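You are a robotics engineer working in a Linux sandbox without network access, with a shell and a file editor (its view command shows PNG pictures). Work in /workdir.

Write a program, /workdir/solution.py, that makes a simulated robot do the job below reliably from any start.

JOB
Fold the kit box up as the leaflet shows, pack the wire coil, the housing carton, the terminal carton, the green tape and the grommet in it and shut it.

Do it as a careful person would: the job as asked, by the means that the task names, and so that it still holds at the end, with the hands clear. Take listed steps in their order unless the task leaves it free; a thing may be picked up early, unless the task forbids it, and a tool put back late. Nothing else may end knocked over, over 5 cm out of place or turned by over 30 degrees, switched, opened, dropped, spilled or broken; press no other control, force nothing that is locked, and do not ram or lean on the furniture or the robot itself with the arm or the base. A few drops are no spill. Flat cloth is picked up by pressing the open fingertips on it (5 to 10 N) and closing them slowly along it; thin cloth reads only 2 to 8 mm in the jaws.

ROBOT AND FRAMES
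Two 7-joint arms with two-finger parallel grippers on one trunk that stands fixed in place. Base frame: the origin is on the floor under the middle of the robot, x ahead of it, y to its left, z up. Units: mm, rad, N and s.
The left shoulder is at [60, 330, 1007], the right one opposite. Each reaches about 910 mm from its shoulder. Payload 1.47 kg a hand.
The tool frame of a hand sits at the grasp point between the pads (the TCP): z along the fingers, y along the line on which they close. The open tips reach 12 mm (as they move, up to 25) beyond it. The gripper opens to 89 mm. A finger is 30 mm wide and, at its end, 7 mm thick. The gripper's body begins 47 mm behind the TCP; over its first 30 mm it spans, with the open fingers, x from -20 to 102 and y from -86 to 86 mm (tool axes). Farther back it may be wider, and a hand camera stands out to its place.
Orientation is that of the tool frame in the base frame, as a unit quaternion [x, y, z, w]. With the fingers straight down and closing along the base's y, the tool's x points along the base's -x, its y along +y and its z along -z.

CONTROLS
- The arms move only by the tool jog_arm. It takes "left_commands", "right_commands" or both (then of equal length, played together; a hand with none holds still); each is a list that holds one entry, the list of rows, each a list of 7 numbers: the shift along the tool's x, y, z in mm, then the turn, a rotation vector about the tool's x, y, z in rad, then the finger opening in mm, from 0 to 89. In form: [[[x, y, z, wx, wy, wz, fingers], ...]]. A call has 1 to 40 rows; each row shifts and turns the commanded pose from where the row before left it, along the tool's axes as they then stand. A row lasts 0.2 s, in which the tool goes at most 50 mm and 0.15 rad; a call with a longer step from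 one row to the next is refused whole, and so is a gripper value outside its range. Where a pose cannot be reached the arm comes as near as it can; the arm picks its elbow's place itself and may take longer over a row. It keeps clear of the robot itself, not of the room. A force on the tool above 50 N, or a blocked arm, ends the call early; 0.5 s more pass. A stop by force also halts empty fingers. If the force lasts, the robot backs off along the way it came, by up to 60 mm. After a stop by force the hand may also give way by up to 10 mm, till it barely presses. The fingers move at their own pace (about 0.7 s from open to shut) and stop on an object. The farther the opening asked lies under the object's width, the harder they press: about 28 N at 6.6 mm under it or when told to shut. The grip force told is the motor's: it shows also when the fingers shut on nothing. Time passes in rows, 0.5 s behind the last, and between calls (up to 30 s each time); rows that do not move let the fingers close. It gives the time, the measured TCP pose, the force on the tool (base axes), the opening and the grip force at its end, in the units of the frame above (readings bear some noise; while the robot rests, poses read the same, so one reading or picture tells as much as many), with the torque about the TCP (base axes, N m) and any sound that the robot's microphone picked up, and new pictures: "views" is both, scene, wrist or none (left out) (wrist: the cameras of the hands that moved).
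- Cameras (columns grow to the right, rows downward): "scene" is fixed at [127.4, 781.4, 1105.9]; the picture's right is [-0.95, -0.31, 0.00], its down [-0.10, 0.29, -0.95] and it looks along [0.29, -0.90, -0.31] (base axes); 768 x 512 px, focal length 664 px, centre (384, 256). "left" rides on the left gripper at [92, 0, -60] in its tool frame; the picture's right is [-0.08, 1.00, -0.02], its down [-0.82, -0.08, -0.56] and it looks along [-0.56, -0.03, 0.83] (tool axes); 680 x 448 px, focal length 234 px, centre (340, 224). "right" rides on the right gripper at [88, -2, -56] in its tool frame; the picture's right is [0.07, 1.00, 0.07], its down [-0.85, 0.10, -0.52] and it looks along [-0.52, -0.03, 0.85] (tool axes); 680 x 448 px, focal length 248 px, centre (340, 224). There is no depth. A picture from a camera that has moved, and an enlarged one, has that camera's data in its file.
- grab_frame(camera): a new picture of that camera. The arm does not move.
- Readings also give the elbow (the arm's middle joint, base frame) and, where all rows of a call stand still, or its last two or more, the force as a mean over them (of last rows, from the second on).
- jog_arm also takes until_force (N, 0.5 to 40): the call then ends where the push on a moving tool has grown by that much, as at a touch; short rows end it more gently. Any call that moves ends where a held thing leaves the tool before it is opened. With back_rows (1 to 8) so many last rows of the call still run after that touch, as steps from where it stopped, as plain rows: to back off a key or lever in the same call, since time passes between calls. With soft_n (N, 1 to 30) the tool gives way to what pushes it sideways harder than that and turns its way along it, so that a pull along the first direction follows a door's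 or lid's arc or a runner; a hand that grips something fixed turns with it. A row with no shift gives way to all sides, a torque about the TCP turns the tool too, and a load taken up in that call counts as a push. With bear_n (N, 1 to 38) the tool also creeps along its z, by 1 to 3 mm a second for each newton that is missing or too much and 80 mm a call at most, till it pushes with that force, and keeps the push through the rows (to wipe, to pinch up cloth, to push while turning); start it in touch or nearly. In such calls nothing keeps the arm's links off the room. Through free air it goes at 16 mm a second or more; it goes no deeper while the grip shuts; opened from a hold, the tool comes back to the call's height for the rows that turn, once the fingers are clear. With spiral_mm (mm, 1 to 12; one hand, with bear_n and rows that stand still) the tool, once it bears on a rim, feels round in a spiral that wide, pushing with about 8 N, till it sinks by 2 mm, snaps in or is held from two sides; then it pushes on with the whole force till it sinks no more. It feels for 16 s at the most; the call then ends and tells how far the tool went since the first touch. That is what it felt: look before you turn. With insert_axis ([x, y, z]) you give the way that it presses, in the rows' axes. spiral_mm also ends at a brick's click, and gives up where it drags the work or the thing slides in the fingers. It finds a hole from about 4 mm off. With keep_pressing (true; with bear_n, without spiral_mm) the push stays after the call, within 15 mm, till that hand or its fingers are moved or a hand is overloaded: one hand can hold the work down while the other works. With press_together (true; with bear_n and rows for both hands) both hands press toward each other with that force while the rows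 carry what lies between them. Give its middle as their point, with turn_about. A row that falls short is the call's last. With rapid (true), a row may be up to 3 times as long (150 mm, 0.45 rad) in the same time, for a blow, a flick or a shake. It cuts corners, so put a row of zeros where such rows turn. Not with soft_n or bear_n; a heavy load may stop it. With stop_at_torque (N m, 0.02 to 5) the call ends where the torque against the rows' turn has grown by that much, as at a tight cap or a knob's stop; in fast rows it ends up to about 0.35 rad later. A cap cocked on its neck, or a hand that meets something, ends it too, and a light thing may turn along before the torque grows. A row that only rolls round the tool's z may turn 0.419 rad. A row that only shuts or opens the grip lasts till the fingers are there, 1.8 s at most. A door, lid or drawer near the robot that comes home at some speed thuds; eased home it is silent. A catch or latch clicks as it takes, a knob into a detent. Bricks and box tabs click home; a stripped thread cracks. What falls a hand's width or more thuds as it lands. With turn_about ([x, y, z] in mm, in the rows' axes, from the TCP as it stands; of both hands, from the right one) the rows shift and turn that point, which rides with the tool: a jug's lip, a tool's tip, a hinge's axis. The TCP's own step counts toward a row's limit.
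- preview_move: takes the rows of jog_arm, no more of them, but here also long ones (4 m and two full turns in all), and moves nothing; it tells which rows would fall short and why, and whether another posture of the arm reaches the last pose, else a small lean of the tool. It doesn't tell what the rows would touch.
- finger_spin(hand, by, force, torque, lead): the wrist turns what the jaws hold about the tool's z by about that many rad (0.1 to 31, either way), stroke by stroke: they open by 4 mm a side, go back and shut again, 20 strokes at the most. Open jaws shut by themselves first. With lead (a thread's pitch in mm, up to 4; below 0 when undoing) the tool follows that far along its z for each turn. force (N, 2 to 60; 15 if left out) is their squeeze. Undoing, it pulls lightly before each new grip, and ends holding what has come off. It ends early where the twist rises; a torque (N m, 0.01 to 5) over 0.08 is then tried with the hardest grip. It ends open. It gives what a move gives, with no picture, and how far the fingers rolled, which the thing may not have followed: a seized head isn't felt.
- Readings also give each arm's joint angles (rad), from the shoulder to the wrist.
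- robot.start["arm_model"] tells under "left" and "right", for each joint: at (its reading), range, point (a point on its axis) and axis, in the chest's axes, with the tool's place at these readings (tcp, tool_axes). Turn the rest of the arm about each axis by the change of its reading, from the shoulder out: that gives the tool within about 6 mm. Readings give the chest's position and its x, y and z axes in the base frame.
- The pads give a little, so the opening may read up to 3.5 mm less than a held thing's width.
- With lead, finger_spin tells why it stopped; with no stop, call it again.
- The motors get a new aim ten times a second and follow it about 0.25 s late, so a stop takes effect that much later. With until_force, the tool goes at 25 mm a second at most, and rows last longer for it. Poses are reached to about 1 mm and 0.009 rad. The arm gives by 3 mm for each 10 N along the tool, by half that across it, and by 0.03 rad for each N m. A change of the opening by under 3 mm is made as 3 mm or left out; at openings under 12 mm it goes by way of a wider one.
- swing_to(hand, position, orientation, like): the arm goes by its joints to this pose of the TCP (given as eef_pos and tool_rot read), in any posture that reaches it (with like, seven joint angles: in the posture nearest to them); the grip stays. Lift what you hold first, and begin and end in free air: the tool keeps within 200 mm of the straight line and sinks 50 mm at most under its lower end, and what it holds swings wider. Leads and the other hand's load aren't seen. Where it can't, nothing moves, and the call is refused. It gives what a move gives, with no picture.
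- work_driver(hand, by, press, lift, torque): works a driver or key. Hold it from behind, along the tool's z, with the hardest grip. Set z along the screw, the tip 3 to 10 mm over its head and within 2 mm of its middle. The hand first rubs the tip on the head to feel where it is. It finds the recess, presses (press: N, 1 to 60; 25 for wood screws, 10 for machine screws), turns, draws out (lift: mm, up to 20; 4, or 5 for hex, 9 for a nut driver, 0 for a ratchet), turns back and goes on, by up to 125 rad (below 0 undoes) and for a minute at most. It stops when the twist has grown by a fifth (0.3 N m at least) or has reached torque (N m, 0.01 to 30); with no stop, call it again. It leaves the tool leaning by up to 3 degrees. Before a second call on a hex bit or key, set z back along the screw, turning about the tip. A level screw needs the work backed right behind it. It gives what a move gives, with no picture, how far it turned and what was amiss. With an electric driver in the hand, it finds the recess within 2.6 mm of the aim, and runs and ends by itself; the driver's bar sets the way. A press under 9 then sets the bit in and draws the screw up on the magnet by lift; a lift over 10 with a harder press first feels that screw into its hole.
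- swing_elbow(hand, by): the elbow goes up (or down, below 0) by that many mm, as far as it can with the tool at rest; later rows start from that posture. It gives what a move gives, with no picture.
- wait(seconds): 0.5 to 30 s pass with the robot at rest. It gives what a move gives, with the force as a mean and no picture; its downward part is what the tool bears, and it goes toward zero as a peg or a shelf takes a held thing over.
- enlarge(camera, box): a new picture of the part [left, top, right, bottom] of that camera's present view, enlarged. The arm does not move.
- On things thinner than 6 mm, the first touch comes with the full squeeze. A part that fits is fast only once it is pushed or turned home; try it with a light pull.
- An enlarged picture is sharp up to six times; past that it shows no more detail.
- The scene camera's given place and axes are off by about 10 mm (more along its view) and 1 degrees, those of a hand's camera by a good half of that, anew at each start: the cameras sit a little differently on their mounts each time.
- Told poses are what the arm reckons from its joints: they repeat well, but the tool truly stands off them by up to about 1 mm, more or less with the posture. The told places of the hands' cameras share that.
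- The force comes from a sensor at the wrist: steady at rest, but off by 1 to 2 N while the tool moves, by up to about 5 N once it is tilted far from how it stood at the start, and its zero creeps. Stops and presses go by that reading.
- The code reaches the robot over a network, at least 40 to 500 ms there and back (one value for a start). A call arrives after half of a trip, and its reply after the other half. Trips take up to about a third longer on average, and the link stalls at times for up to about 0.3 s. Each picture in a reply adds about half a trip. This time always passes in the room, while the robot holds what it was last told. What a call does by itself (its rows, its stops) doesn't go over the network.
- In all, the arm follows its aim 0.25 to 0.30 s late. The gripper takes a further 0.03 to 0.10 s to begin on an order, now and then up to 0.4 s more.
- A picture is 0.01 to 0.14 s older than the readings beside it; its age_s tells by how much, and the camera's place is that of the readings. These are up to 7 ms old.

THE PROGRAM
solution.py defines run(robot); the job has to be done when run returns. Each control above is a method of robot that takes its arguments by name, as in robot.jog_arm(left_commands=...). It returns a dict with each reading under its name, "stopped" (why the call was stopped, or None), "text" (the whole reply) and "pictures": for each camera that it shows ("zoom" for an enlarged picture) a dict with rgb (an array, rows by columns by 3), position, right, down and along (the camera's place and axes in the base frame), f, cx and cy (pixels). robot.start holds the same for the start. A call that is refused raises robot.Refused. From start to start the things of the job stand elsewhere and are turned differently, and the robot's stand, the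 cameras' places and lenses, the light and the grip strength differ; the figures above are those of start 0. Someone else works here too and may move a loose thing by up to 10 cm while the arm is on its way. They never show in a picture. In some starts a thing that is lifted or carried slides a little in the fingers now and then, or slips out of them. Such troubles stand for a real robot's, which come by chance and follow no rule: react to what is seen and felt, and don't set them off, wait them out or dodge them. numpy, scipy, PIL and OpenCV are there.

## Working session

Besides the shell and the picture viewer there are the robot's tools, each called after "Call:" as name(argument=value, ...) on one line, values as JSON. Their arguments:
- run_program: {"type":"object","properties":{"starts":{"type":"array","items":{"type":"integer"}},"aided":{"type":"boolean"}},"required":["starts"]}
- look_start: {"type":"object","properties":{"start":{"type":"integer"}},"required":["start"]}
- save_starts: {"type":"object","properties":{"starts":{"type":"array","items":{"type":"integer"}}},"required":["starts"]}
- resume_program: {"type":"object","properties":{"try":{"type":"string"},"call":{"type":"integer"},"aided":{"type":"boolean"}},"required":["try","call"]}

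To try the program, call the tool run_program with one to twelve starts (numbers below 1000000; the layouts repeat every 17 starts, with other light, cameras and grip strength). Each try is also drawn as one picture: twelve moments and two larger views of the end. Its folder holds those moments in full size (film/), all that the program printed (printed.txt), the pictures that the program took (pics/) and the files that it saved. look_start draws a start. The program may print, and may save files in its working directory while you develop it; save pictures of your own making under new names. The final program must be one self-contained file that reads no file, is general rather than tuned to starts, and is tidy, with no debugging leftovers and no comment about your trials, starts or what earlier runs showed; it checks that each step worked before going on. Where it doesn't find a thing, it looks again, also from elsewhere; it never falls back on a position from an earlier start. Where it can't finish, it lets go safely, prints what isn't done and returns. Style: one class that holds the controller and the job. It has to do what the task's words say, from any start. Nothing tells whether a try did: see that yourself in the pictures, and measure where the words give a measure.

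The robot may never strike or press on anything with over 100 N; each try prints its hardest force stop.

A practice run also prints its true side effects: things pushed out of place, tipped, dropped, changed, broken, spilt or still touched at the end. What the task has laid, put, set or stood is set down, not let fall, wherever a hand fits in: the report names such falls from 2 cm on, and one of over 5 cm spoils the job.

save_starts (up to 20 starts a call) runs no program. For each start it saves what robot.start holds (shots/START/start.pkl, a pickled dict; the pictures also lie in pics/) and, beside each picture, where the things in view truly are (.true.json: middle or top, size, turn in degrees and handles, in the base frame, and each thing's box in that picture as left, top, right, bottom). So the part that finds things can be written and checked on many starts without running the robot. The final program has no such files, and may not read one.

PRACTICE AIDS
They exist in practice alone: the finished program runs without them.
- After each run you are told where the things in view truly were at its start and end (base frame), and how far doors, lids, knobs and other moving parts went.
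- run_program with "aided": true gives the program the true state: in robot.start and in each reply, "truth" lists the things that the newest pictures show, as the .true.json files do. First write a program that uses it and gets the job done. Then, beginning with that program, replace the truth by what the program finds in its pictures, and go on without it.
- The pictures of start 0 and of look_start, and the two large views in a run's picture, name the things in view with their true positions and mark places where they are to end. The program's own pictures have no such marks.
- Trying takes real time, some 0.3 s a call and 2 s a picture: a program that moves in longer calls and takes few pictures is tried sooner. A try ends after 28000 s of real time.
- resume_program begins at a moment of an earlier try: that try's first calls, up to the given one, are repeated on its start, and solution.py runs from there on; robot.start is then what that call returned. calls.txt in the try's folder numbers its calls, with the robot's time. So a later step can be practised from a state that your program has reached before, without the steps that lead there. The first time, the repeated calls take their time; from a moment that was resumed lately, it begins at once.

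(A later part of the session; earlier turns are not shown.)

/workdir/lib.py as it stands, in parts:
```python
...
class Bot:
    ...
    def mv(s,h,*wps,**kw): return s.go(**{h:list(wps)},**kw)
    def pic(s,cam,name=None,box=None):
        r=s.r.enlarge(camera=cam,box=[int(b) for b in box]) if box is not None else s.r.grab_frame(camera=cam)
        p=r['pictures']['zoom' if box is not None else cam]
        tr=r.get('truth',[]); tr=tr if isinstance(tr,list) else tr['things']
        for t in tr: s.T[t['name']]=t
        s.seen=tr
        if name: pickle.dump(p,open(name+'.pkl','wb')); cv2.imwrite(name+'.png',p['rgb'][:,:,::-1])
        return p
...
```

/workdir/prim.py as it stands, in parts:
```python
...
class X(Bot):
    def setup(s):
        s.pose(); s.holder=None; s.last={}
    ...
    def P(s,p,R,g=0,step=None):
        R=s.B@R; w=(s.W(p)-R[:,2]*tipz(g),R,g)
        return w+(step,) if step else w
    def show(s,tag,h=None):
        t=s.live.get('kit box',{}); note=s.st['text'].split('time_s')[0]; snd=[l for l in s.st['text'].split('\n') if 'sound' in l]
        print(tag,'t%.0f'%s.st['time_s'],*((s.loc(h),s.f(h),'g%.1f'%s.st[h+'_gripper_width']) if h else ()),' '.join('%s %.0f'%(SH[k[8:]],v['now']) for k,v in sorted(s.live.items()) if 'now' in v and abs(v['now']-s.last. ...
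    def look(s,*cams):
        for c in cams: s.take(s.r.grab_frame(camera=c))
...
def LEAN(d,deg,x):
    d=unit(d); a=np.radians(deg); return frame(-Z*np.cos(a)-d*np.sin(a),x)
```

```bash
cd /workdir && cat mk.sh && cat lib.py
```

```text
#!/bin/bash
cat /workdir/lib.py "$@" > /workdir/solution.py; python3 -m py_compile /workdir/solution.py
import numpy as np, cv2, pickle
from scipy.spatial.transform import Rotation as Rot
np.set_printoptions(precision=1, suppress=True, linewidth=200)
ARM={'left': {'at': [0.63827, -0.14661, 0.06824, 1.85982, 0.00873, 1.4296, -2.43735], 'range': [[-3.05433, 3.05433], [-2.02458, 2.05949], [-3.05433, 3.05433], [-0.05236, 3.15905], [-3.05433, 3.05433], [-1.65806, 3.10669], [-3.05433, 3.05433]], 'point': [[60.0, 330.0, 0.0], [60.0, 330.0, 0.0], [25.6, 355.5, 289.9], [65.1, 321.8, 297.5], [331.3, 94.5, 325.5], [331.3, 94.5, 325.5], [389.2, 45.4, 228.4]], 'axis': [[0.0, 0.0, -1.0], [0.5959, 0.8031, 0.0], [0.1174, -0.0871, -0.9893], [0.6487, 0.761, 0.01], [-0.7542, 0.641, 0.1423], [0.6478, 0.7618, 0.0014], [0.0002, -0.002, 1.0]], 'slides': [False, False, False, False, False, False, False], 'tcp': [389.1, 45.7, 78.6], 'tool_axes': [[-1.0, 0.0005, 0.0002], [0.0005, 1.0, 0.002], [-0.0002, 0.002, -1.0]]}, 'right': {'at': [-0.97983, -0.63321, -0.11519, 2.56179, -0.07278, 1.21196, 2.09457], 'range': [[-3.05433, 3.05433], [-2.02458, 2.05949], [-3.05433, 3.05433], [-0.05236, 3.15905], [-3.05433, 3.05433], [-1.65806, 3.10669], [-3.05433, 3.05433]], 'point': [[60.0, -330.0, 0.0], [60.0, -330.0, 0.0], [-36.6, -186.0, 236.2], [-18.2, -224.3, 267.1], [150.8, -528.3, 218.7], [150.8, -528.3, 218.7], [188.8, -594.0, 121.6]], 'axis': [[0.0, 0.0, 1.0], [0.8304, 0.5572, 0.0], [-0.3297, 0.4914, 0.8061], [0.8765, 0.4765, 0.068], [0.468, -0.8105, -0.3523], [0.866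, 0.5, 0.0], [-0.0006, 0.001, -1.0]], 'slides': [False, False, False, False, False, False, False], 'tcp': [188.7, -593.9, -28.2], 'tool_axes': [[-1.0, 0.0001, 0.0006], [0.0002, 1.0, 0.001], [-0.0006, 0.001, -1.0]]}}
def unit(v):
    v=np.asarray(v,float); return v/np.linalg.norm(v)
def rot(axis,deg): return Rot.from_rotvec(unit(axis)*np.radians(deg)).as_matrix()
def frame(z,x):
    z=unit(z); x=np.asarray(x,float); x=unit(x-z*(x@z)); return np.column_stack([x,np.cross(z,x),z])
class Arm:
    def __init__(s,m,chest):
        s.at=np.array(m['at']); s.rng=np.array(m['range']); s.pt=np.array(m['point'])+chest; s.ax=np.array([unit(a) for a in m['axis']])
        s.tcp=np.array(m['tcp'])+chest; s.R0=Rot.from_matrix(np.array(m['tool_axes']).T).as_matrix()
    def fk(s,q):
        R=np.eye(3); t=np.zeros(3); P=[];A=[]
        for M,p,a in zip(Rot.from_rotvec(s.ax*(q-s.at)[:,None]).as_matrix(),s.pt,s.ax):
            P.append(R@p+t); A.append(R@a); t=t+R@(p-M@p); R=R@M
        return R@s.tcp+t,R@s.R0,np.array(P),np.array(A)
    def ik(s,q,p,Q,n=12,pull=.3):
        q=np.array(q,float)
        for i in range(n):
            t,R,P,A=s.fk(q)
            e=np.r_[(p-t)/300,Rot.from_matrix(Q@R.T).as_rotvec()]
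            J=np.vstack([np.cross(A,t-P).T/300,A.T]); Ji=J.T@np.linalg.inv(J@J.T+1e-3*np.eye(6))
            z=np.zeros(7); z[2]=-pull*q[2]*(i<n-3)
            d=Ji@e+z-Ji@(J@z); q+=d*min(1,.4/max(1e-9,abs(d).max()))
            q[:6]=np.clip(q[:6],s.rng[:6,0],s.rng[:6,1])
        return q,np.linalg.norm(e)*300
class Bot:
    def __init__(s,robot):
        s.r=robot; s.st={}; s.take(robot.start)
        s.g={h:(89. if s.st[h+'_gripper_width']>87 else 0. if s.st[h+'_grip_force']>5 else max(0,s.st[h+'_gripper_width'])) for h in('left','right')}
        s.n=0; s.T={}; s.cmd={}
        am=robot.start.get('arm_model') or ARM
        s.arm={h:Arm(am[h],np.array([0,0,1007.])) for h in s.g}
        for h in s.g: s.sync(h)
        for t in robot.start.get('truth',[]): s.T[t['name']]=t
    def sync(s,h): s.cmd[h]=(s.pos(h),s.R(h))
    def take(s,r):
        s.st.update({k:v for k,v in r.items()}); return r
    def pos(s,h): return np.array(s.st[h+'_eef_pos'],float)
    def R(s,h): return Rot.from_quat(s.st[h+'_tool_rot']).as_matrix()
    def F(s,h): return np.array(s.st[h+'_ft_force'],float)
    def q(s,h): return np.array(s.st[h+'_joint angles'],float)
    def rows(s,h,poses):
        p,R=s.cmd[h]; out=[]
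        for q,Q,g in poses:
            out.append([*(R.T@(q-p)),*Rot.from_matrix(R.T@Q).as_rotvec(),g]); p,R=q,Q
        return [[float(a) for a in r] for r in out]
    def dense(s,h,wps,step=45,turn=.14):
        (p,R),g=s.cmd[h],s.g[h]; out=[]; jq=s.q(h)
        for w in wps:
            q=p if w[0] is None else np.array(w[0],float); Q=R if len(w)<2 or w[1] is None else w[1]
            if len(w)>2 and w[2] is not None: g=w[2]
            qt=Rot.from_matrix(R.T@Q).as_quat(canonical=True); tw=2*np.arctan2(qt[2],qt[3])
            sw=Rot.from_matrix(R.T@Q@rot([0,0,1],-np.degrees(tw))).as_rotvec()
            def seg(tw):
                n=int(max(1,np.ceil(np.linalg.norm(q-p)/(w[3] if len(w)>3 else step)-1e-6),np.ceil(np.hypot(np.linalg.norm(sw),tw)/turn)))
                return [(p+(q-p)*i/n,R@Rot.from_rotvec(sw*i/n).as_matrix()@rot([0,0,1],np.degrees(tw)*i/n),g) for i in range(1,n+1)]
            sg=seg(tw)
            if len(sg)>2:
                for a in sg[1::2]+sg[-1:]: jq,err=s.arm[h].ik(jq,a[0],a[1],4,0)
                if abs(jq[6])>np.pi:
                    sgn=np.sign(s.arm[h].ax[6]@s.arm[h].R0[:,2]); k=np.sign(jq[6])*2*np.pi
                    sg=seg(tw-sgn*k); jq[6]-=k; print('long way round',h)
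            out+=sg; p,R=q,Q
        return out
    def go(s,left=None,right=None,step=45,turn=.14,**kw):
        P={h:s.dense(h,w,step,turn) for h,w in(('left',left),('right',right)) if w}
        n=max(map(len,P.values()))
        for h in P: P[h]+= [P[h][-1]]*(n-len(P[h]))
        for i in range(0,n,40):
            r=s.take(s.r.jog_arm(**{h+'_commands':[s.rows(h,P[h][i:i+40])] for h in P},**kw))
            note=r['text'].split('time_s')[0].strip()
            for h in P:
                path=[s.cmd[h]]+P[h][i:i+40]
                *s.cmd[h],s.g[h]=path[-1]
                if 'bear_n' in kw or 'soft_n' in kw: s.cmd[h]=(s.pos(h),s.R(h) if 'soft_n' in kw else s.cmd[h][1])
                elif r['stopped']:
                    best=None
                    for a,c in zip(path,path[1:]):
                        d=c[0]-a[0]; t=np.clip((s.pos(h)-a[0])@d/max(d@d,1e-9),0,1); x=a[0]+t*d; e=np.linalg.norm(x-s.pos(h))
                        if best is None or e<best[0]: best=(e,x,a[1]@Rot.from_rotvec(Rot.from_matrix(a[1].T@c[1]).as_rotvec()*t).as_matrix())
                    s.cmd[h]=best[1:]
            if note and 'changed by as much' not in note: print('NOTE',note[:300])
            for h in P:
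                if np.linalg.norm(s.pos(h)-s.cmd[h][0])>4+1.2*np.linalg.norm(s.F(h)): print('SHORT',h,s.pos(h)-s.cmd[h][0],[l for l in r['text'].split('\n') if 'short' in l or 'reach' in l]); raise SystemExit
            if r['stopped']: break
        return r
    def trim(s,h):
        p,R=s.cmd[h]; s.sync(h); s.mv(h,(p,R))
    def mv(s,h,*wps,**kw): return s.go(**{h:list(wps)},**kw)
    def pic(s,cam,name=None,box=None):
        r=s.r.enlarge(camera=cam,box=[int(b) for b in box]) if box is not None else s.r.grab_frame(camera=cam)
        p=r['pictures']['zoom' if box is not None else cam]
        tr=r.get('truth',[]); tr=tr if isinstance(tr,list) else tr['things']
        for t in tr: s.T[t['name']]=t
        s.seen=tr
        if name: pickle.dump(p,open(name+'.pkl','wb')); cv2.imwrite(name+'.png',p['rgb'][:,:,::-1])
        return p
    def angles(s,tag='',cam='scene',name=None,box=None):
        s.pic(cam,name,box)
        print(tag,'t=%.0f'%s.st['time_s'],{t['name'][8:] or 'box':(t['now'] if 'now' in t else (t.get('centre'),t['yaw'],t.get('tilt'))) for t in s.seen if t['name'].startswith('kit') and 'inside' not in t['name'] and t.get('now',1)!=0})
def project(p,X):
    d=np.asarray(X,float)-p['position']; z=d@p['along']
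    return np.stack([p['cx']+p['f']*(d@p['right'])/z,p['cy']+p['f']*(d@p['down'])/z],-1)
LOC={'kit box':(0,0),'kit box lid':(0,239.5),'kit box back wall':(0,122.5),'kit box lid flap':(0,351.5),'kit box left side':(-117,0),'kit box right side':(117,0),'kit box front wall':(0,-122.5),'kit box inner wall':(0,-179.5),'kit box left front ear':(-117.5,-122.5),'kit box left back ear':(-117.5,121.5),'kit box left lid wing':(-107,243),'kit box right lid wing':(107,243)}
def truepose(b):
    A=np.array([LOC[k] for k in LOC if k in b.T],float); C=np.array([b.T[k]['centre'][:2] for k in LOC if k in b.T])
    a=A-A.mean(0); c=C-C.mean(0); yaw=np.degrees(np.arctan2((a[:,0]*c[:,1]-a[:,1]*c[:,0]).sum(),(a*c).sum()))
    B=rot([0,0,1],yaw); o=C.mean(0)-B[:2,:2]@A.mean(0)
    return np.array([*o,b.T['kit box']['foot_top_z'][0]]),B
```

```bash
cd /workdir && cat prim.py && cat steps.py && cat exp/r.py && cat runs/034_start6/calls.txt | tail -30
```

```text
Z=np.array([0,0,1.])
SH={'left side':'LS','right side':'RS','left front ear':'lfe','right front ear':'rfe','left back ear':'lbe','right back ear':'rbe','front wall':'FW','wall top':'top','inner wall':'in','back wall':'BW','lid':'lid','lid flap':'flap','left lid wing':'lw','right lid wing':'rw'}
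def tipz(g): return np.interp(g,[0,20,45,60,75,89],[24,25,23.5,21.3,17.5,12.2])
class X(Bot):
    def setup(s):
        s.pose(); s.holder=None; s.last={}
    def take(s,r):
        if 'truth' in r: s.live={t['name']:t for t in r['truth']}
        return Bot.take(s,r)
    def pose(s):
        L=s.live; t=L['kit box']; A=[(0,0)]; C=[t['centre'][:2]]
        for k,f,a in [('left side','pivot',(-91.6,0)),('right side','pivot',(91.6,0)),('back wall','pivot',(0,96.6)),('front wall','pivot',(0,-96.6))]:
            if 'kit box '+k in L: A.append(a); C.append(L['kit box '+k][f][:2])
        for k in ('lid','lid flap','inner wall'):
            if 'kit box '+k in L:
                c=np.array(L['kit box '+k]['centre'][:2]); d=(c-C[0])@rot(Z,t['yaw'])[:2,1]; A.append((0,d)); C.append(c)
        A=np.array(A,float); C=np.array(C); a=A-A.mean(0); c=C-C.mean(0)
        yaw=np.degrees(np.arctan2((a[:,0]*c[:,1]-a[:,1]*c[:,0]).sum(),(a*c).sum())) if len(A)>1 else t['yaw']
        s.B=rot(Z,yaw); s.O=np.array([*(C.mean(0)-s.B[:2,:2]@A.mean(0)),getattr(s,'zt',t['foot_top_z'][0])])
    def W(s,*p): return s.O+s.B@np.array(p if len(p)==3 else p[0],float)
    def loc(s,h): return s.B.T@(s.pos(h)+s.R(h)[:,2]*tipz(s.st[h+'_gripper_width'])-s.O)
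    def f(s,h): return s.B.T@s.F(h)
    def P(s,p,R,g=0,step=None):
        R=s.B@R; w=(s.W(p)-R[:,2]*tipz(g),R,g)
        return w+(step,) if step else w
    def show(s,tag,h=None):
        t=s.live.get('kit box',{}); note=s.st['text'].split('time_s')[0]; snd=[l for l in s.st['text'].split('\n') if 'sound' in l]
        print(tag,'t%.0f'%s.st['time_s'],*((s.loc(h),s.f(h),'g%.1f'%s.st[h+'_gripper_width']) if h else ()),' '.join('%s %.0f'%(SH[k[8:]],v['now']) for k,v in sorted(s.live.items()) if 'now' in v and abs(v['now']-s.last.get(k,0))>1.5),*(('box',(s.B.T@(np.array(t['centre'])-s.O)).round(),t['yaw'],t['tilt']) if t and (np.linalg.norm(np.array(t['centre'])-s.O)>3 or t['tilt']) else ()),*snd); s.last.update({k:v['now'] for k,v in s.live.items() if 'now' in v and abs(v['now']-s.last.get(k,0))>1.5})
    def look(s,*cams):
        for c in cams: s.take(s.r.grab_frame(camera=c))
    def travel(s,zsafe=130,**kw):
        a={}
        for h,w in kw.items():
            p=s.cmd[h][0]; z=s.O[2]+zsafe+24
            a[h]=[(np.array([p[0],p[1],max(p[2],z)]),),(np.array([w[0][0],w[0][1],max(z,w[0][2])]),w[1],w[2]),w]
        return s.go(**a)
    def C(s,h):
        t,R,P,A=s.arm[h].fk(s.q(h)); J=np.cross(A,t+R[:,2]*24-P).T/1000
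        return J@np.diag([1.1]*4+[1.5]*3)@J.T+R@np.diag([.13,.13,.26])@R.T
    def press(s,h,n=30,side=(0,0,0)):
        F=-Z*n+s.B@np.array(side,float); s.ax=ax=unit(s.C(h)@F)
        s.mv(h,*[(None,)]*7,bear_n=float(min(38,F@ax)),keep_pressing=True,insert_axis=[float(a) for a in s.cmd[h][1].T@ax]); s.holder=h
    def release(s,h):
        s.sync(h); s.g[h]+=4; s.take(s.r.jog_arm(**{h+'_commands':[s.rows(h,s.dense(h,[(s.pos(h)-s.ax*45,)],10))]}))
        if s.st['stopped']: print(s.st['stopped'])
        s.sync(h)
    def edge_lift(s,h,edge,out,cam,push=12):
        edge=np.array(edge,float); out=np.array(out,float); e=np.cross(Z,out); g=50; half=g/2+4
        def at(d,z,F=0*Z,k=-1,yaw=-3.5,roll=5.5,st=None,g=g):
            T=rot(Z,yaw)@rot(out,roll)@rot(e,-1)
            w=s.P(edge+out*d+Z*z+e*half*k+T@(out*15.5-e*half*k),T@DN(cam),g,st)
            return (w[0]-s.C(h)@s.B@F,)+w[1:]
        A=dict(k=1,yaw=3.5,roll=-1)
        s.mv(h,at(6,5,**A),at(6,-6,st=1.5,**A),until_force=2); edge[2]=s.loc(h)[2]-.8
        d=0; F=out*(push+1.5)+Z*3
        for i in range(4):
            s.mv(h,*([at(6,0,Z*2,**A),at(0,0,Z*2+out,**A)] if i==0 else []),at(d,0,F,st=4,**A)); f=s.f(h)@out-.4*max(0,s.f(h)[2])
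            d-=np.clip((push-f)*.7,-3,6)
            if f>push-4: break
        s.show('push %.1f'%d,h); edge+=out*d; F=out*push-Z
        return at,[at(0,3,F,1,3.5,1),at(-.3,6.5,F,1,3.5),at(-.3,6.5,F,1,0),at(-.3,1,F)]
    def fold(s,h,edge,out,L,cam,top,hold,loads,push=12,shift=0):
        out=np.array(out,float); at,w=s.edge_lift(h,edge,out,cam,push); r=L-10
        for a in np.radians(np.arange(14,53,7.5)):
            w.append(at(-L*(1-np.cos(a)),L*np.sin(a)-np.interp(a,[.3,.9],[5.5,9]),out*np.interp(a,[.3,.9],[push,3])-Z*np.interp(a,[.3,.6],[2,1])))
        def on(deg):
            a=np.radians(deg); c,n=np.cos(a),np.sin(a); F=(out*n-Z*c)*np.interp(deg,*loads); t=np.interp(deg,[52,85],[1,0])
            d,z=(L*c+1.4*n,L*n-10) if deg<=90 else (r*c+1.4*n,r*n+1.4-1.4*c)
            return at(d-L,z,F,-t,-3.5*t,5.5*t,g=50*t if t>.25 else 0)
        s.mv(h,*w,*map(on,np.linspace(60,top,int((top-60)/9)+1))); s.show('over',h); assert np.linalg.norm(s.F(h))>2
        s.take(s.r.wait(seconds=hold)); s.show('held',h)
        s.mv(h,*[at(r*np.cos(a)+6*np.sin(a)-L,r*np.sin(a)+2-6*np.cos(a),0*Z,0,0,0,g=0) for a in np.radians(np.linspace(top-10,90,5))],at(25-L,r,0*Z,0,0,0,g=0),at(25-L,75,0*Z,0,0,0,g=0),views='wrist'); s.show('free')
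    def ear(s,h,su,sv,side,a1,R,r=44,hh=30):
        sa=np.radians(side); up=np.array([su*np.cos(sa),0,np.sin(sa)]); inn=np.array([-su*np.sin(sa),0,np.cos(sa)]); ev=np.array([0,sv,0.])
        H=np.array([su*91.6,sv*93.2,1.4]); w=[]
        for a in np.radians(np.linspace(-35,a1,int((a1+35)/14)+1)):
            d=ev*np.cos(a)+inn*np.sin(a); n=-ev*np.sin(a)+inn*np.cos(a); nt=R.T@n
            half=max(15*abs(nt[0])+6.5*abs(nt[1]),8*abs(nt[0])+13*abs(nt[1]))
            w.append(s.P(H+up*hh+d*r-n*(half+1.4)-Z*10,R))
        return w
DN=lambda x:frame([0,0,-1],x)
def LEAN(d,deg,x):
    d=unit(d); a=np.radians(deg); return frame(-Z*np.cos(a)-d*np.sin(a),x)
K,F='left','right'
RK=LEAN([0,1,0],40,[0,-1,0])
def sides(b):
    R=DN([1,0,0])
    b.go(left=[b.P((0,200,250),RK,50)],right=[b.P((-120,-150,250),R,0)])
    for su in (-1,1):
        b.travel(zsafe=70,left=b.P((-su*35,200,90),RK,50))
        b.travel(zsafe=70,right=b.P((su*167,10+15*su,8),R,50))
        b.travel(zsafe=20,left=b.P((-su*35,10,17),RK,50))
        b.press(K,30,(su*5,0,0)); b.pose()
        b.fold(F,(su*142.9,10+15*su,0),(su,0,0),51.3,[1,0,0],149,10,([130,140,150],[4,10,19]))
        b.release(K); b.pose()
def front_ears(b):
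    b.travel(zsafe=70,left=b.P((0,200,90),RK,50))
    b.travel(zsafe=70,right=b.P((130,-140,90),DN([1,0,0])))
    b.travel(zsafe=70,left=b.P((0,50,17),RK,50))
    b.press(K,30); b.take(b.r.jog_arm(right_commands=[[[0]*7]],views='both')); b.pose()
    R=DN([1,0,0])
    for su in (1,-1):
        w=b.ear(F,su,-1,88,155,R)
        b.travel(zsafe=70,right=w[0]); b.mv(F,*w); b.show('ear',F); b.take(b.r.wait(seconds=2))
        b.mv(F,*w[::-1][:7],(w[-7][0]+Z*60,)); b.show('ear free')
def front(b):
    R=DN([1,0,0]); out=np.array([0,-1.,0])
    b.travel(zsafe=70,right=b.P((0,-227,8),DN([0,-1,0]),50))
    at,w=b.edge_lift(F,(0,-203,0),out,[0,-1,0],push=8)
    b.mv(F,*w)
    for v,z,f in [(-201.7,9.5,6),(-197.7,23,4.5),(-190.6,36,3.5),(-178.7,49,3),(-162.4,60,3)]:
        b.mv(F,at(-203-v,z,out*f,st=8)); b.show('p',F)
    for v,z,t,g in [(-143.6,70,.5,25),(-123.5,82,0,0),(-100,85.5,0,0),(-77,82.5,0,0),(-63,74.5,0,0),(-58.5,66,0,0)]:
        b.mv(F,at(-203-v,z,out*2*t+(out+2*Z)*(1-t),-t,-3.5*t,5.5*t,8,g)); b.show('p',F)
    b.pose(); b.mv(F,b.P((0,-63,64),R)); b.show('turn',F)
    b.mv(F,*[b.P((0,-63-g/2,64),R,g) for g in (12,24,36,48,60)],(None,)); b.show('open',F)
def roll(b):
    b.pose()
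    Rt=lambda t:LEAN([0,-1,0],t,[1,0,0])
    ey=lambda t:np.array([0,np.cos(np.radians(t)),np.sin(np.radians(t))])
    Ld=lambda v,z,g,t:b.P(np.array([0,v,z])-ey(t)*g/2,Rt(t),g)
    S=lambda v,z,g,t:b.P(np.array([0,v,z])+ey(t)*g/2,Rt(t),g)
    b.mv(F,Ld(-60,64,60,20)); b.show('a',F)
    for a in [(-56,60,58,20),(-55,52,54,20),(-55,44,52,20),(-58,35,48,20),(-62,27,42,16),(-68,20,33,12),(-76,17,24,8),(-84,16,15,3)]:
        b.mv(F,Ld(*a),(None,),step=5); b.show('s',F)
        if np.linalg.norm(b.F(F))>30: b.look(F); return
    b.look(F)
    b.mv(F,S(-94,14,0,0),(None,),(None,)); b.show('sq',F)
    b.look(F)
    b.mv(F,S(-110,14,30,0),(None,),S(-110,70,30,0)); b.show('open',F)
    b.look(F)
def run(robot):
    b=X(robot); b.setup()
    sides(b); front_ears(b); front(b); roll(b)
38 104.8 s jog_arm
39 106.2 s jog_arm
40 107.6 s jog_arm
41 108.4 s jog_arm
42 109.4 s jog_arm
43 110.4 s jog_arm
44 111.6 s jog_arm
45 112.9 s jog_arm
46 114.1 s jog_arm
47 115.3 s jog_arm
48 116.5 s jog_arm
49 117.7 s jog_arm
50 118.9 s jog_arm
51 119.9 s jog_arm
52 121.0 s jog_arm
53 124.2 s jog_arm
54 125.4 s jog_arm
55 126.7 s jog_arm
56 127.9 s jog_arm
57 129.1 s jog_arm
58 130.3 s jog_arm
59 131.3 s jog_arm
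60 133.0 s jog_arm
61 134.6 s jog_arm
62 135.7 s jog_arm
63 135.7 s grab_frame
64 137.0 s jog_arm
65 137.1 s grab_frame
66 139.3 s jog_arm
67 139.4 s grab_frame
```

```bash
cd /workdir && cat runs/034_start6/printed.txt; ls runs/034_start6 runs/034_start6/pics; ls v | head -50
```

```text
long way round right
push -4.2 t18 [-156.8   -6.3    1.7] [-12.2   0.3   3.5] g49.7 
over t22 [-72.8  -2.5  28.3] [-26.3  -5.6  22. ] g0.0 lbe -8 lfe -8 LS 140 box [ 3. -0.  2.] -9.0 0
held t33 [-71.9  -1.3  27.3] [-24.   -3.4  19.4] g0.0 lbe -13 lfe -13 box [4. 1. 2.] -9.0 0
free t35 lbe -0 lfe -0 LS 106 box [4. 1. 2.] -9.0 0
push -2.2 t50 [159.1  27.9   2.2] [15.7  1.3  4.4] g50.4 LS 81
over t55 [74.6 25.9 27.5] [13.  -1.2 21.5] g0.0 rbe -18 rfe -18 RS 145
held t65 [68.8 25.9 18.2] [10.5  0.9 10.9] g0.0 rbe -75 rfe -75 RS 160
free t66 rbe -42 rfe -42 RS 111
ear t83 [ 59.2 -60.9  22.5] [-0.4 -0.1  0.5] g0.0 rfe 156 RS 88
ear free t89 rfe 89
ear t94 [-56.8 -61.1  22.7] [ 0.7 -0.4  0.3] g0.0 lfe 152
ear free t99 lfe 85
push -0.5 t106 [   3.1 -220.     1.5] [-0.7 -8.8  3.9] g50.0 
p t108 [   1.2 -218.3   13.3] [ 1.1 -5.4  0.3] g49.7 FW 5 in 3 top 3
p t109 [   1.1 -214.9   27.5] [ 0.9 -5.4  0.4] g50.0 FW 9 in 6 top 7
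p t110 [   0.8 -208.5   40.9] [ 1.4 -7.7  2. ] g49.7 FW 12 in 12 top 13
p t112 [   1.2 -196.2   53.8] [-0.5 -5.5  2.6] g50.0 in 15 top 30
p t113 [   1.  -178.5   64.2] [ 0.8 -3.3  1.4] g50.0 top 48
p t114 [   0.3 -158.9   70.8] [ 0.2 -2.8  1.3] g24.8 FW 21 top 59
p t115 [   0.6 -137.9   82.1] [ 0.3 -2.2  0.8] g0.0 FW 36 in 11 top 62
p t116 [   0.8 -114.5   85.7] [-0.5 -2.   1.9] g0.0 FW 52 top 64
p t118 [  0.4 -91.   82.7] [-0.1 -1.3  2.1] g0.0 FW 68 top 66
p t119 [  0.7 -76.9  74.6] [-0.1 -0.9  2.8] g0.0 FW 76 lfe 90 top 71
p t120 [  0.6 -71.7  67.3] [-0.3  0.4  4.6] g0.0 FW 79 lfe 96 top 76
turn t121 [  1.5 -70.1  66.7] [ 1.5 -0.6  2.6] g0.0 FW 82 lfe 98 LS 83
open t124 [ -1.2 -92.5  66.8] [1.2 0.7 3. ] g59.8 in 9 lfe 90
a t125 [ -0.4 -88.7  55.5] [ 0.8 -0.1  2.2] g59.8 FW 84 lfe 92 top 73
s t127 [ -0.2 -83.3  52. ] [-0.  -0.4  2.6] g57.0 FW 88 lfe 97 LS 86
s t128 [  0.1 -80.6  45.1] [-0.9 -0.3  3.2] g54.2 in 11 LS 88 rfe 91 top 81
s t129 [  0.3 -79.   38.1] [-1.6  0.4  3.7] g52.1 LS 90 top 91
s t130 [  0.8 -79.8  31.4] [-1.4  1.   6.7] g48.6 in 17 lfe 94 RS 90 top 96
s t131 [  1.4 -81.5  25.4] [-0.1  0.8  5. ] g42.3 in 33 lfe 91
s t133 [  1.3 -84.3  20.5] [1.8 1.  0. ] g33.2 in 50 lfe 90
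s t135 [  1.5 -87.5  18.4] [-1.4  3.4  6.4] g25.9 in 62
s t136 [  1.6 -87.8  19.3] [1.3 7.8 2.5] g25.2 
sq t137 [  1.6 -87.7  19.7] [-1.7  9.6  8.1] g25.5 FW 90 in 71 top 90
open t139 [ -0.5 -92.9  71.1] [ 0.5 -0.1  0.3] g30.1 FW 58 in 40 lfe 85 LS 84 rfe 89 top 62
runs/034_start6:
calls.txt
film
film.png
pics
printed.txt
solution.py

runs/034_start6/pics:
000_left.json
000_left.png
000_right.json
000_right.png
000_scene.json
000_scene.png
016_right.json
016_right.png
031_right.json
031_right.png
038_right.json
038_right.png
038_scene.json
038_scene.png
081_right.json
081_right.png
083_right.json
083_right.png
086_right.json
086_right.png
a.png
all_left.png
all_right.png
all_scene.png
b.png
layouts.png
m.png
```

```bash
cd /workdir && python3 mont.py 2 680 runs/034_start6/pics/081_right.png runs/034_start6/pics/083_right.png runs/034_start6/pics/086_right.png runs/034_start6/pics/038_scene.png; cat mont.py; cat rect.py
```

```text
#!/usr/bin/env python3
import sys,cv2,numpy as np,glob,os
# mont.py cols width files...
c=int(sys.argv[1]); w=int(sys.argv[2]); ims=[]
for f in sys.argv[3:]:
    im=cv2.imread(f); im=cv2.resize(im,(w,w*2//3),interpolation=cv2.INTER_AREA)
    if os.environ.get('G'): im=(255*(im/255.)**float(os.environ['G'])).astype(np.uint8)
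    cv2.putText(im,os.path.basename(f)[:-4],(4,18),0,.6,(0,255,255),2); ims.append(im)
while len(ims)%c: ims.append(ims[0]*0)
cv2.imwrite('/workdir/v/m.png',np.vstack([np.hstack(ims[i:i+c]) for i in range(0,len(ims),c)]))
from lib import *
def rectify(p,O,ex,ey,xs,ys,s):
    X,Y=np.meshgrid(np.arange(xs[0],xs[1],1/s),np.arange(ys[0],ys[1],1/s))
    px=project(p,O+X[...,None]*ex+Y[...,None]*ey).astype(np.float32)
    return cv2.remap(p['rgb'][:,:,::-1],px[...,0]-.5,px[...,1]-.5,cv2.INTER_CUBIC)
def grid(im,xs,ys,s,d=10):
    o=im.copy()
    for x in range(int(np.ceil(xs[0]/d))*d,xs[1],d):
        cv2.line(o,(int((x-xs[0])*s),0),(int((x-xs[0])*s),im.shape[0]),(255,0,0) if x%(5*d) else (0,0,255),1)
    for y in range(int(np.ceil(ys[0]/d))*d,ys[1],d):
        cv2.line(o,(0,int((y-ys[0])*s)),(im.shape[1],int((y-ys[0])*s)),(255,0,0) if y%(5*d) else (0,0,255),1)
    o=cv2.addWeighted(o,.25,im,.75,0)
    for x in range(int(np.ceil(xs[0]/d/5))*d*5,xs[1],d*5): cv2.putText(o,str(x),(int((x-xs[0])*s),14),0,.5,(0,0,255),1)
    for y in range(int(np.ceil(ys[0]/d/5))*d*5,ys[1],d*5): cv2.putText(o,str(y),(0,int((y-ys[0])*s)),0,.5,(0,0,255),1)
    return o
```

View /workdir/v/m.png

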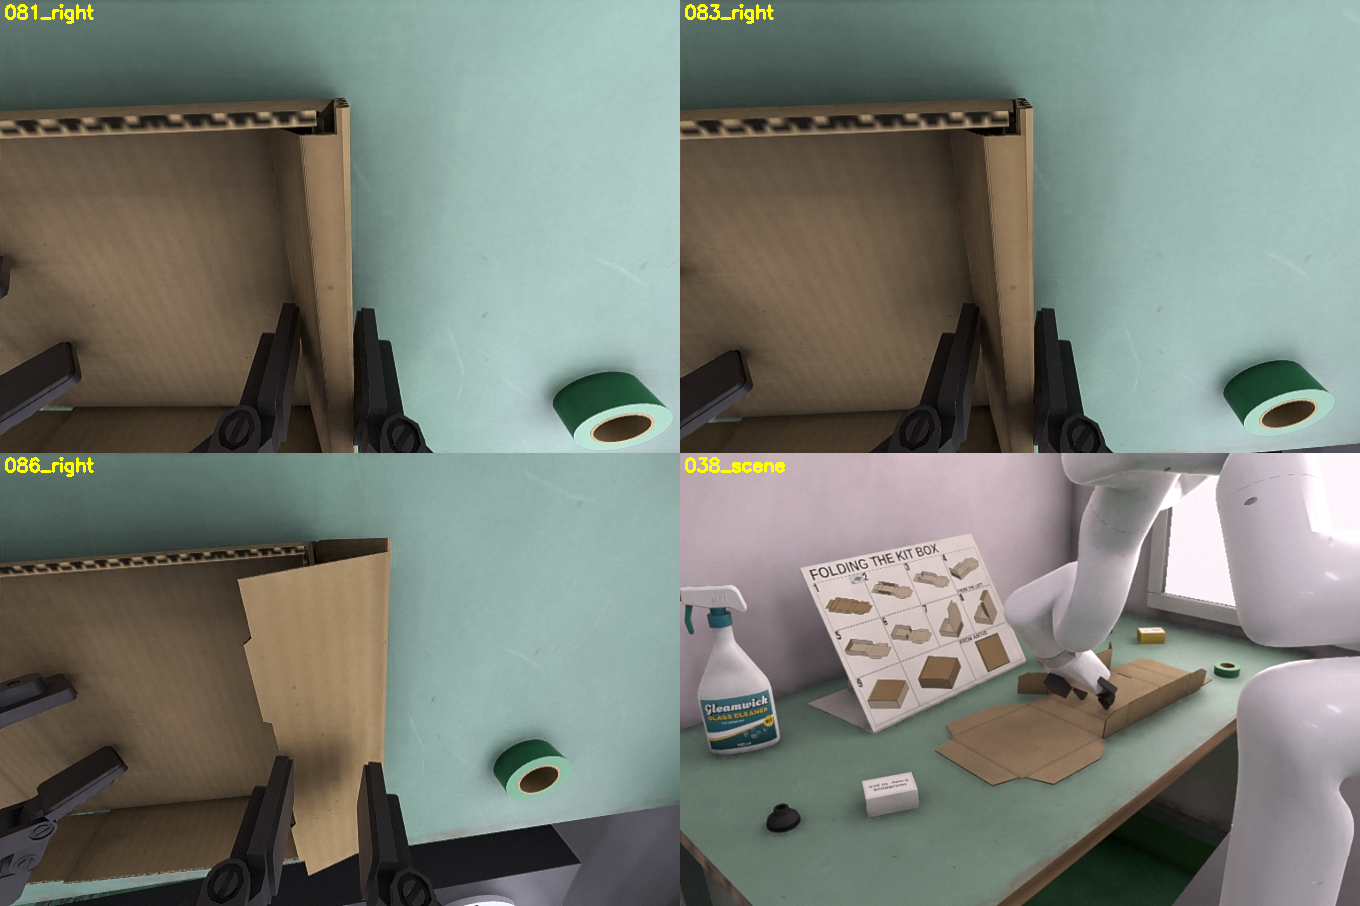

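```bash
cd /workdir && cat > exp/r.py <<'E'
def run(robot):
    b=X(robot); b.look(F); b.setup(); b.g[K]=50; b.g[F]=33
    Rt=lambda t:LEAN([0,-1,0],t,[1,0,0])
    ey=lambda t:np.array([0,np.cos(np.radians(t)),np.sin(np.radians(t))])
    Ld=lambda v,z,g,t:b.P(np.array([0,v,z])-ey(t)*g/2,Rt(t),g)
    S=lambda v,z,g,t:b.P(np.array([0,v,z])+ey(t)*g/2,Rt(t),g)
    b.show('0',F)
    b.mv(F,S(-99,8,36,0),(None,)); b.show('low',F)
    for g in (28,22,16,8,0):
        b.mv(F,S(-98,7,g,0),(None,),(None,),views='none'); b.show('g%d'%g,F); print(b.st['right_grip_force'], b.st['text'].split('time_s')[0], b.st.get('sound'))
        if g==16: b.pic(F,'a',(220,80,420,330))
    b.pic(F,'b',(220,80,420,330))
    b.mv(F,S(-110,14,30,0),(None,),S(-110,70,30,0)); b.show('open',F)
    b.look(F)
    for k,v in b.live.items():
        if 'wall' in k or k=='kit box': print(v)
E
./mk.sh prim.py steps.py exp/r.py
```

```text
(no output)
```

Call:
resume_program(try="034_start6", call=60, aided=true)

```text
start 6: the program ran to its end; ended at 143 s after 11 calls; force stops 0; side effects: kit box is still touched; picture: runs/035_start6/film.png
truly, at the start (base frame, mm): kit box middle [480.0, -121.0, 743.0], turned -10.0 degrees; wire coil middle [689.0, -198.0, 750.0]; kit box inside top [480.0, -120.0, 744.0], turned -10.0 degrees; housing carton middle [555.0, 378.0, 756.0], turned 58.0 degrees; terminal carton middle [589.0, -448.0, 755.0], turned 42.0 degrees; green tape middle [369.0, -362.0, 750.0], turned 28.0 degrees; grommet middle [632.0, 497.0, 754.0], turned 156.0 degrees; kit box front wall middle [458.0, -242.0, 743.0], turned to -0.0 degrees (shut 90.0, open 0.0); kit box left front ear middle [343.0, -221.0, 743.0], turned to -0.0 degrees (shut 90.0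, open 0.0); kit box wall top middle [453.0, -270.0, 743.0], turned to -0.0 degrees (shut 90.0, open 0.0); kit box inner wall middle [448.0, -298.0, 743.0], turned to 0.0 degrees (shut 90.0, open 0.0); kit box left side middle [364.0, -100.0, 743.0], turned to 0.0 degrees (shut 90.0, open 0.0); kit box left lid wing middle [418.0, 137.0, 743.0], turned to 0.0 degrees (shut 90.0, open 0.0); kit box left back ear middle [386.0, 19.0, 743.0], turned to 0.0 degrees (shut 90.0, open 0.0); kit box right front ear middle [573.0, -263.0, 743.0], turned to -0.0 degrees (shut 90.0, open 0.0); kit box right side middle [595.0, -142.0, 743.0], turned to 0.0 degrees (shut 90.0, open 0.0)
truly, at the end (base frame, mm): kit box middle [492.0, -120.0, 743.0], turned -8.0 degrees; wire coil middle [689.0, -198.0, 750.0]; kit box inside top [492.0, -119.0, 744.0], turned -8.0 degrees; housing carton middle [555.0, 378.0, 756.0], turned 58.0 degrees; terminal carton middle [589.0, -448.0, 755.0], turned 42.0 degrees; green tape middle [369.0, -362.0, 750.0], turned 28.0 degrees; grommet middle [632.0, 497.0, 754.0], turned 156.0 degrees; kit box wall top middle [479.0, -213.0, 795.0], turned to 77.1 degrees (shut 90.0, open 0.0); kit box back wall middle [509.0, 1.0, 743.0], turned to 0.0 degrees (shut 90.0, open 0.0); kit box inner wall middle [479.0, -209.0, 770.0], turned to 101.9 degrees (shut 90.0, open 0.0); kit box front wall middle [478.0, -216.0, 768.0], turned to 89.6 degrees (shut 90.0, open 0.0); kit box left front ear middle [416.0, -204.0, 769.0], turned to 89.6 degrees (shut 90.0, open 0.0); kit box right front ear middle [540.0, -221.0, 768.0], turned to 89.6 degrees (shut 90.0, open 0.0); kit box left back ear middle [417.0, 13.0, 768.0], turned to -0.4 degrees (shut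 90.0, open 0.0); kit box right side middle [582.0, -133.0, 768.0], turned to 90.0 degrees (shut 90.0, open 0.0); kit box left side middle [401.0, -107.0, 768.0], turned to 88.6 degrees (shut 90.0, open 0.0)
truly, parts that move: kit box front wall turns from 90 (shut) to 0 (open) degrees: -0 at the start, -0 to 89.9 on the way, 89.6 at the end; kit box left front ear turns from 90 (shut) to 0 (open) degrees: -0 at the start, -13 to 151.9 on the way, 89.6 at the end; kit box wall top turns from 90 (shut) to 0 (open) degrees: -0 at the start, -0 to 97.1 on the way, 77.1 at the end; kit box inner wall turns from 90 (shut) to 0 (open) degrees: 0 at the start, 0 to 109.3 on the way, 101.9 at the end; kit box left side turns from 90 (shut) to 0 (open) degrees: 0 at the start, 0 to 140.8 on the way, 88.6 at the end; kit box left lid wing turns from 90 (shut) to 0 (open) degrees: 0 at the start, 0 to 0 on the way, 0 at the end; kit box left back ear turns from 90 (shut) to 0 (open) degrees: 0 at the start, -13 to 0.1 on the way, -0.4 at the end; kit box right front ear turns from 90 (shut) to 0 (open) degrees: -0 at the start, -75.4 to 156 on the way, 89.6 at the end
0 t133 [  1.1 -84.3  20.6] [1.8 1.  0. ] g33.2 FW 88 in 50 lfe 90 LS 91 rfe 90 RS 90 top 97
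low t134 [ -0.3 -80.4   7.9] [-0.4  1.7  2. ] g36.4 
g28 t136 [ -0.2 -84.4   6.3] [-1.  -1.8  0.2] g27.6 in 62
3.5  None
g22 t137 [ -0.2 -85.    6.2] [0.4 3.3 0.2] g25.9 in 66 top 95
11.4  None
g16 t138 [ -0.2 -88.2   6.7] [-0.7  3.5  0.3] g20.3 in 87 LS 89 top 81
12.7  None
g8 t140 [ -0.2 -92.7   7.3] [-1.5  3.5  0.9] g10.8 in 109 top 70
8.5  None
g0 t141 [ -0.2 -94.    7.1] [0.3 7.9 0. ] g9.1 
27.9  None
open t143 [  0.3 -94.8  69.8] [0.3 0.1 0.5] g30.1 in 102 top 77
{'name': 'kit box', 'centre': [492.0, -120.0, 743.0], 'size': [183.0, 193.0, 3.0], 'yaw': -8.0, 'tilt': 0, 'foot_top_z': [741.0, 744.0]}
{'name': 'kit box wall top', 'centre': [479.0, -213.0, 795.0], 'moves': 'turns', 'axis': [-0.99, 0.14, 0.0], 'pivot': [478.0, -216.0, 794.0], 'now': 77.1, 'shut_open': [90.0, 0.0]}
{'name': 'kit box back wall', 'centre': [509.0, 1.0, 743.0], 'moves': 'turns', 'axis': [0.99, -0.14, 0.0], 'pivot': [505.0, -25.0, 743.0], 'now': 0.0, 'shut_open': [90.0, 0.0]}
{'name': 'kit box inner wall', 'centre': [479.0, -209.0, 770.0], 'handles': [[479.0, -209.0, 753.0]], 'moves': 'turns', 'axis': [-0.99, 0.14, 0.0], 'pivot': [479.0, -210.0, 795.0], 'now': 101.9, 'shut_open': [90.0, 0.0]}
{'name': 'kit box front wall', 'centre': [478.0, -216.0, 768.0], 'moves': 'turns', 'axis': [-0.99, 0.14, 0.0], 'pivot': [478.0, -216.0, 743.0], 'now': 89.6, 'shut_open': [90.0, 0.0]}
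```

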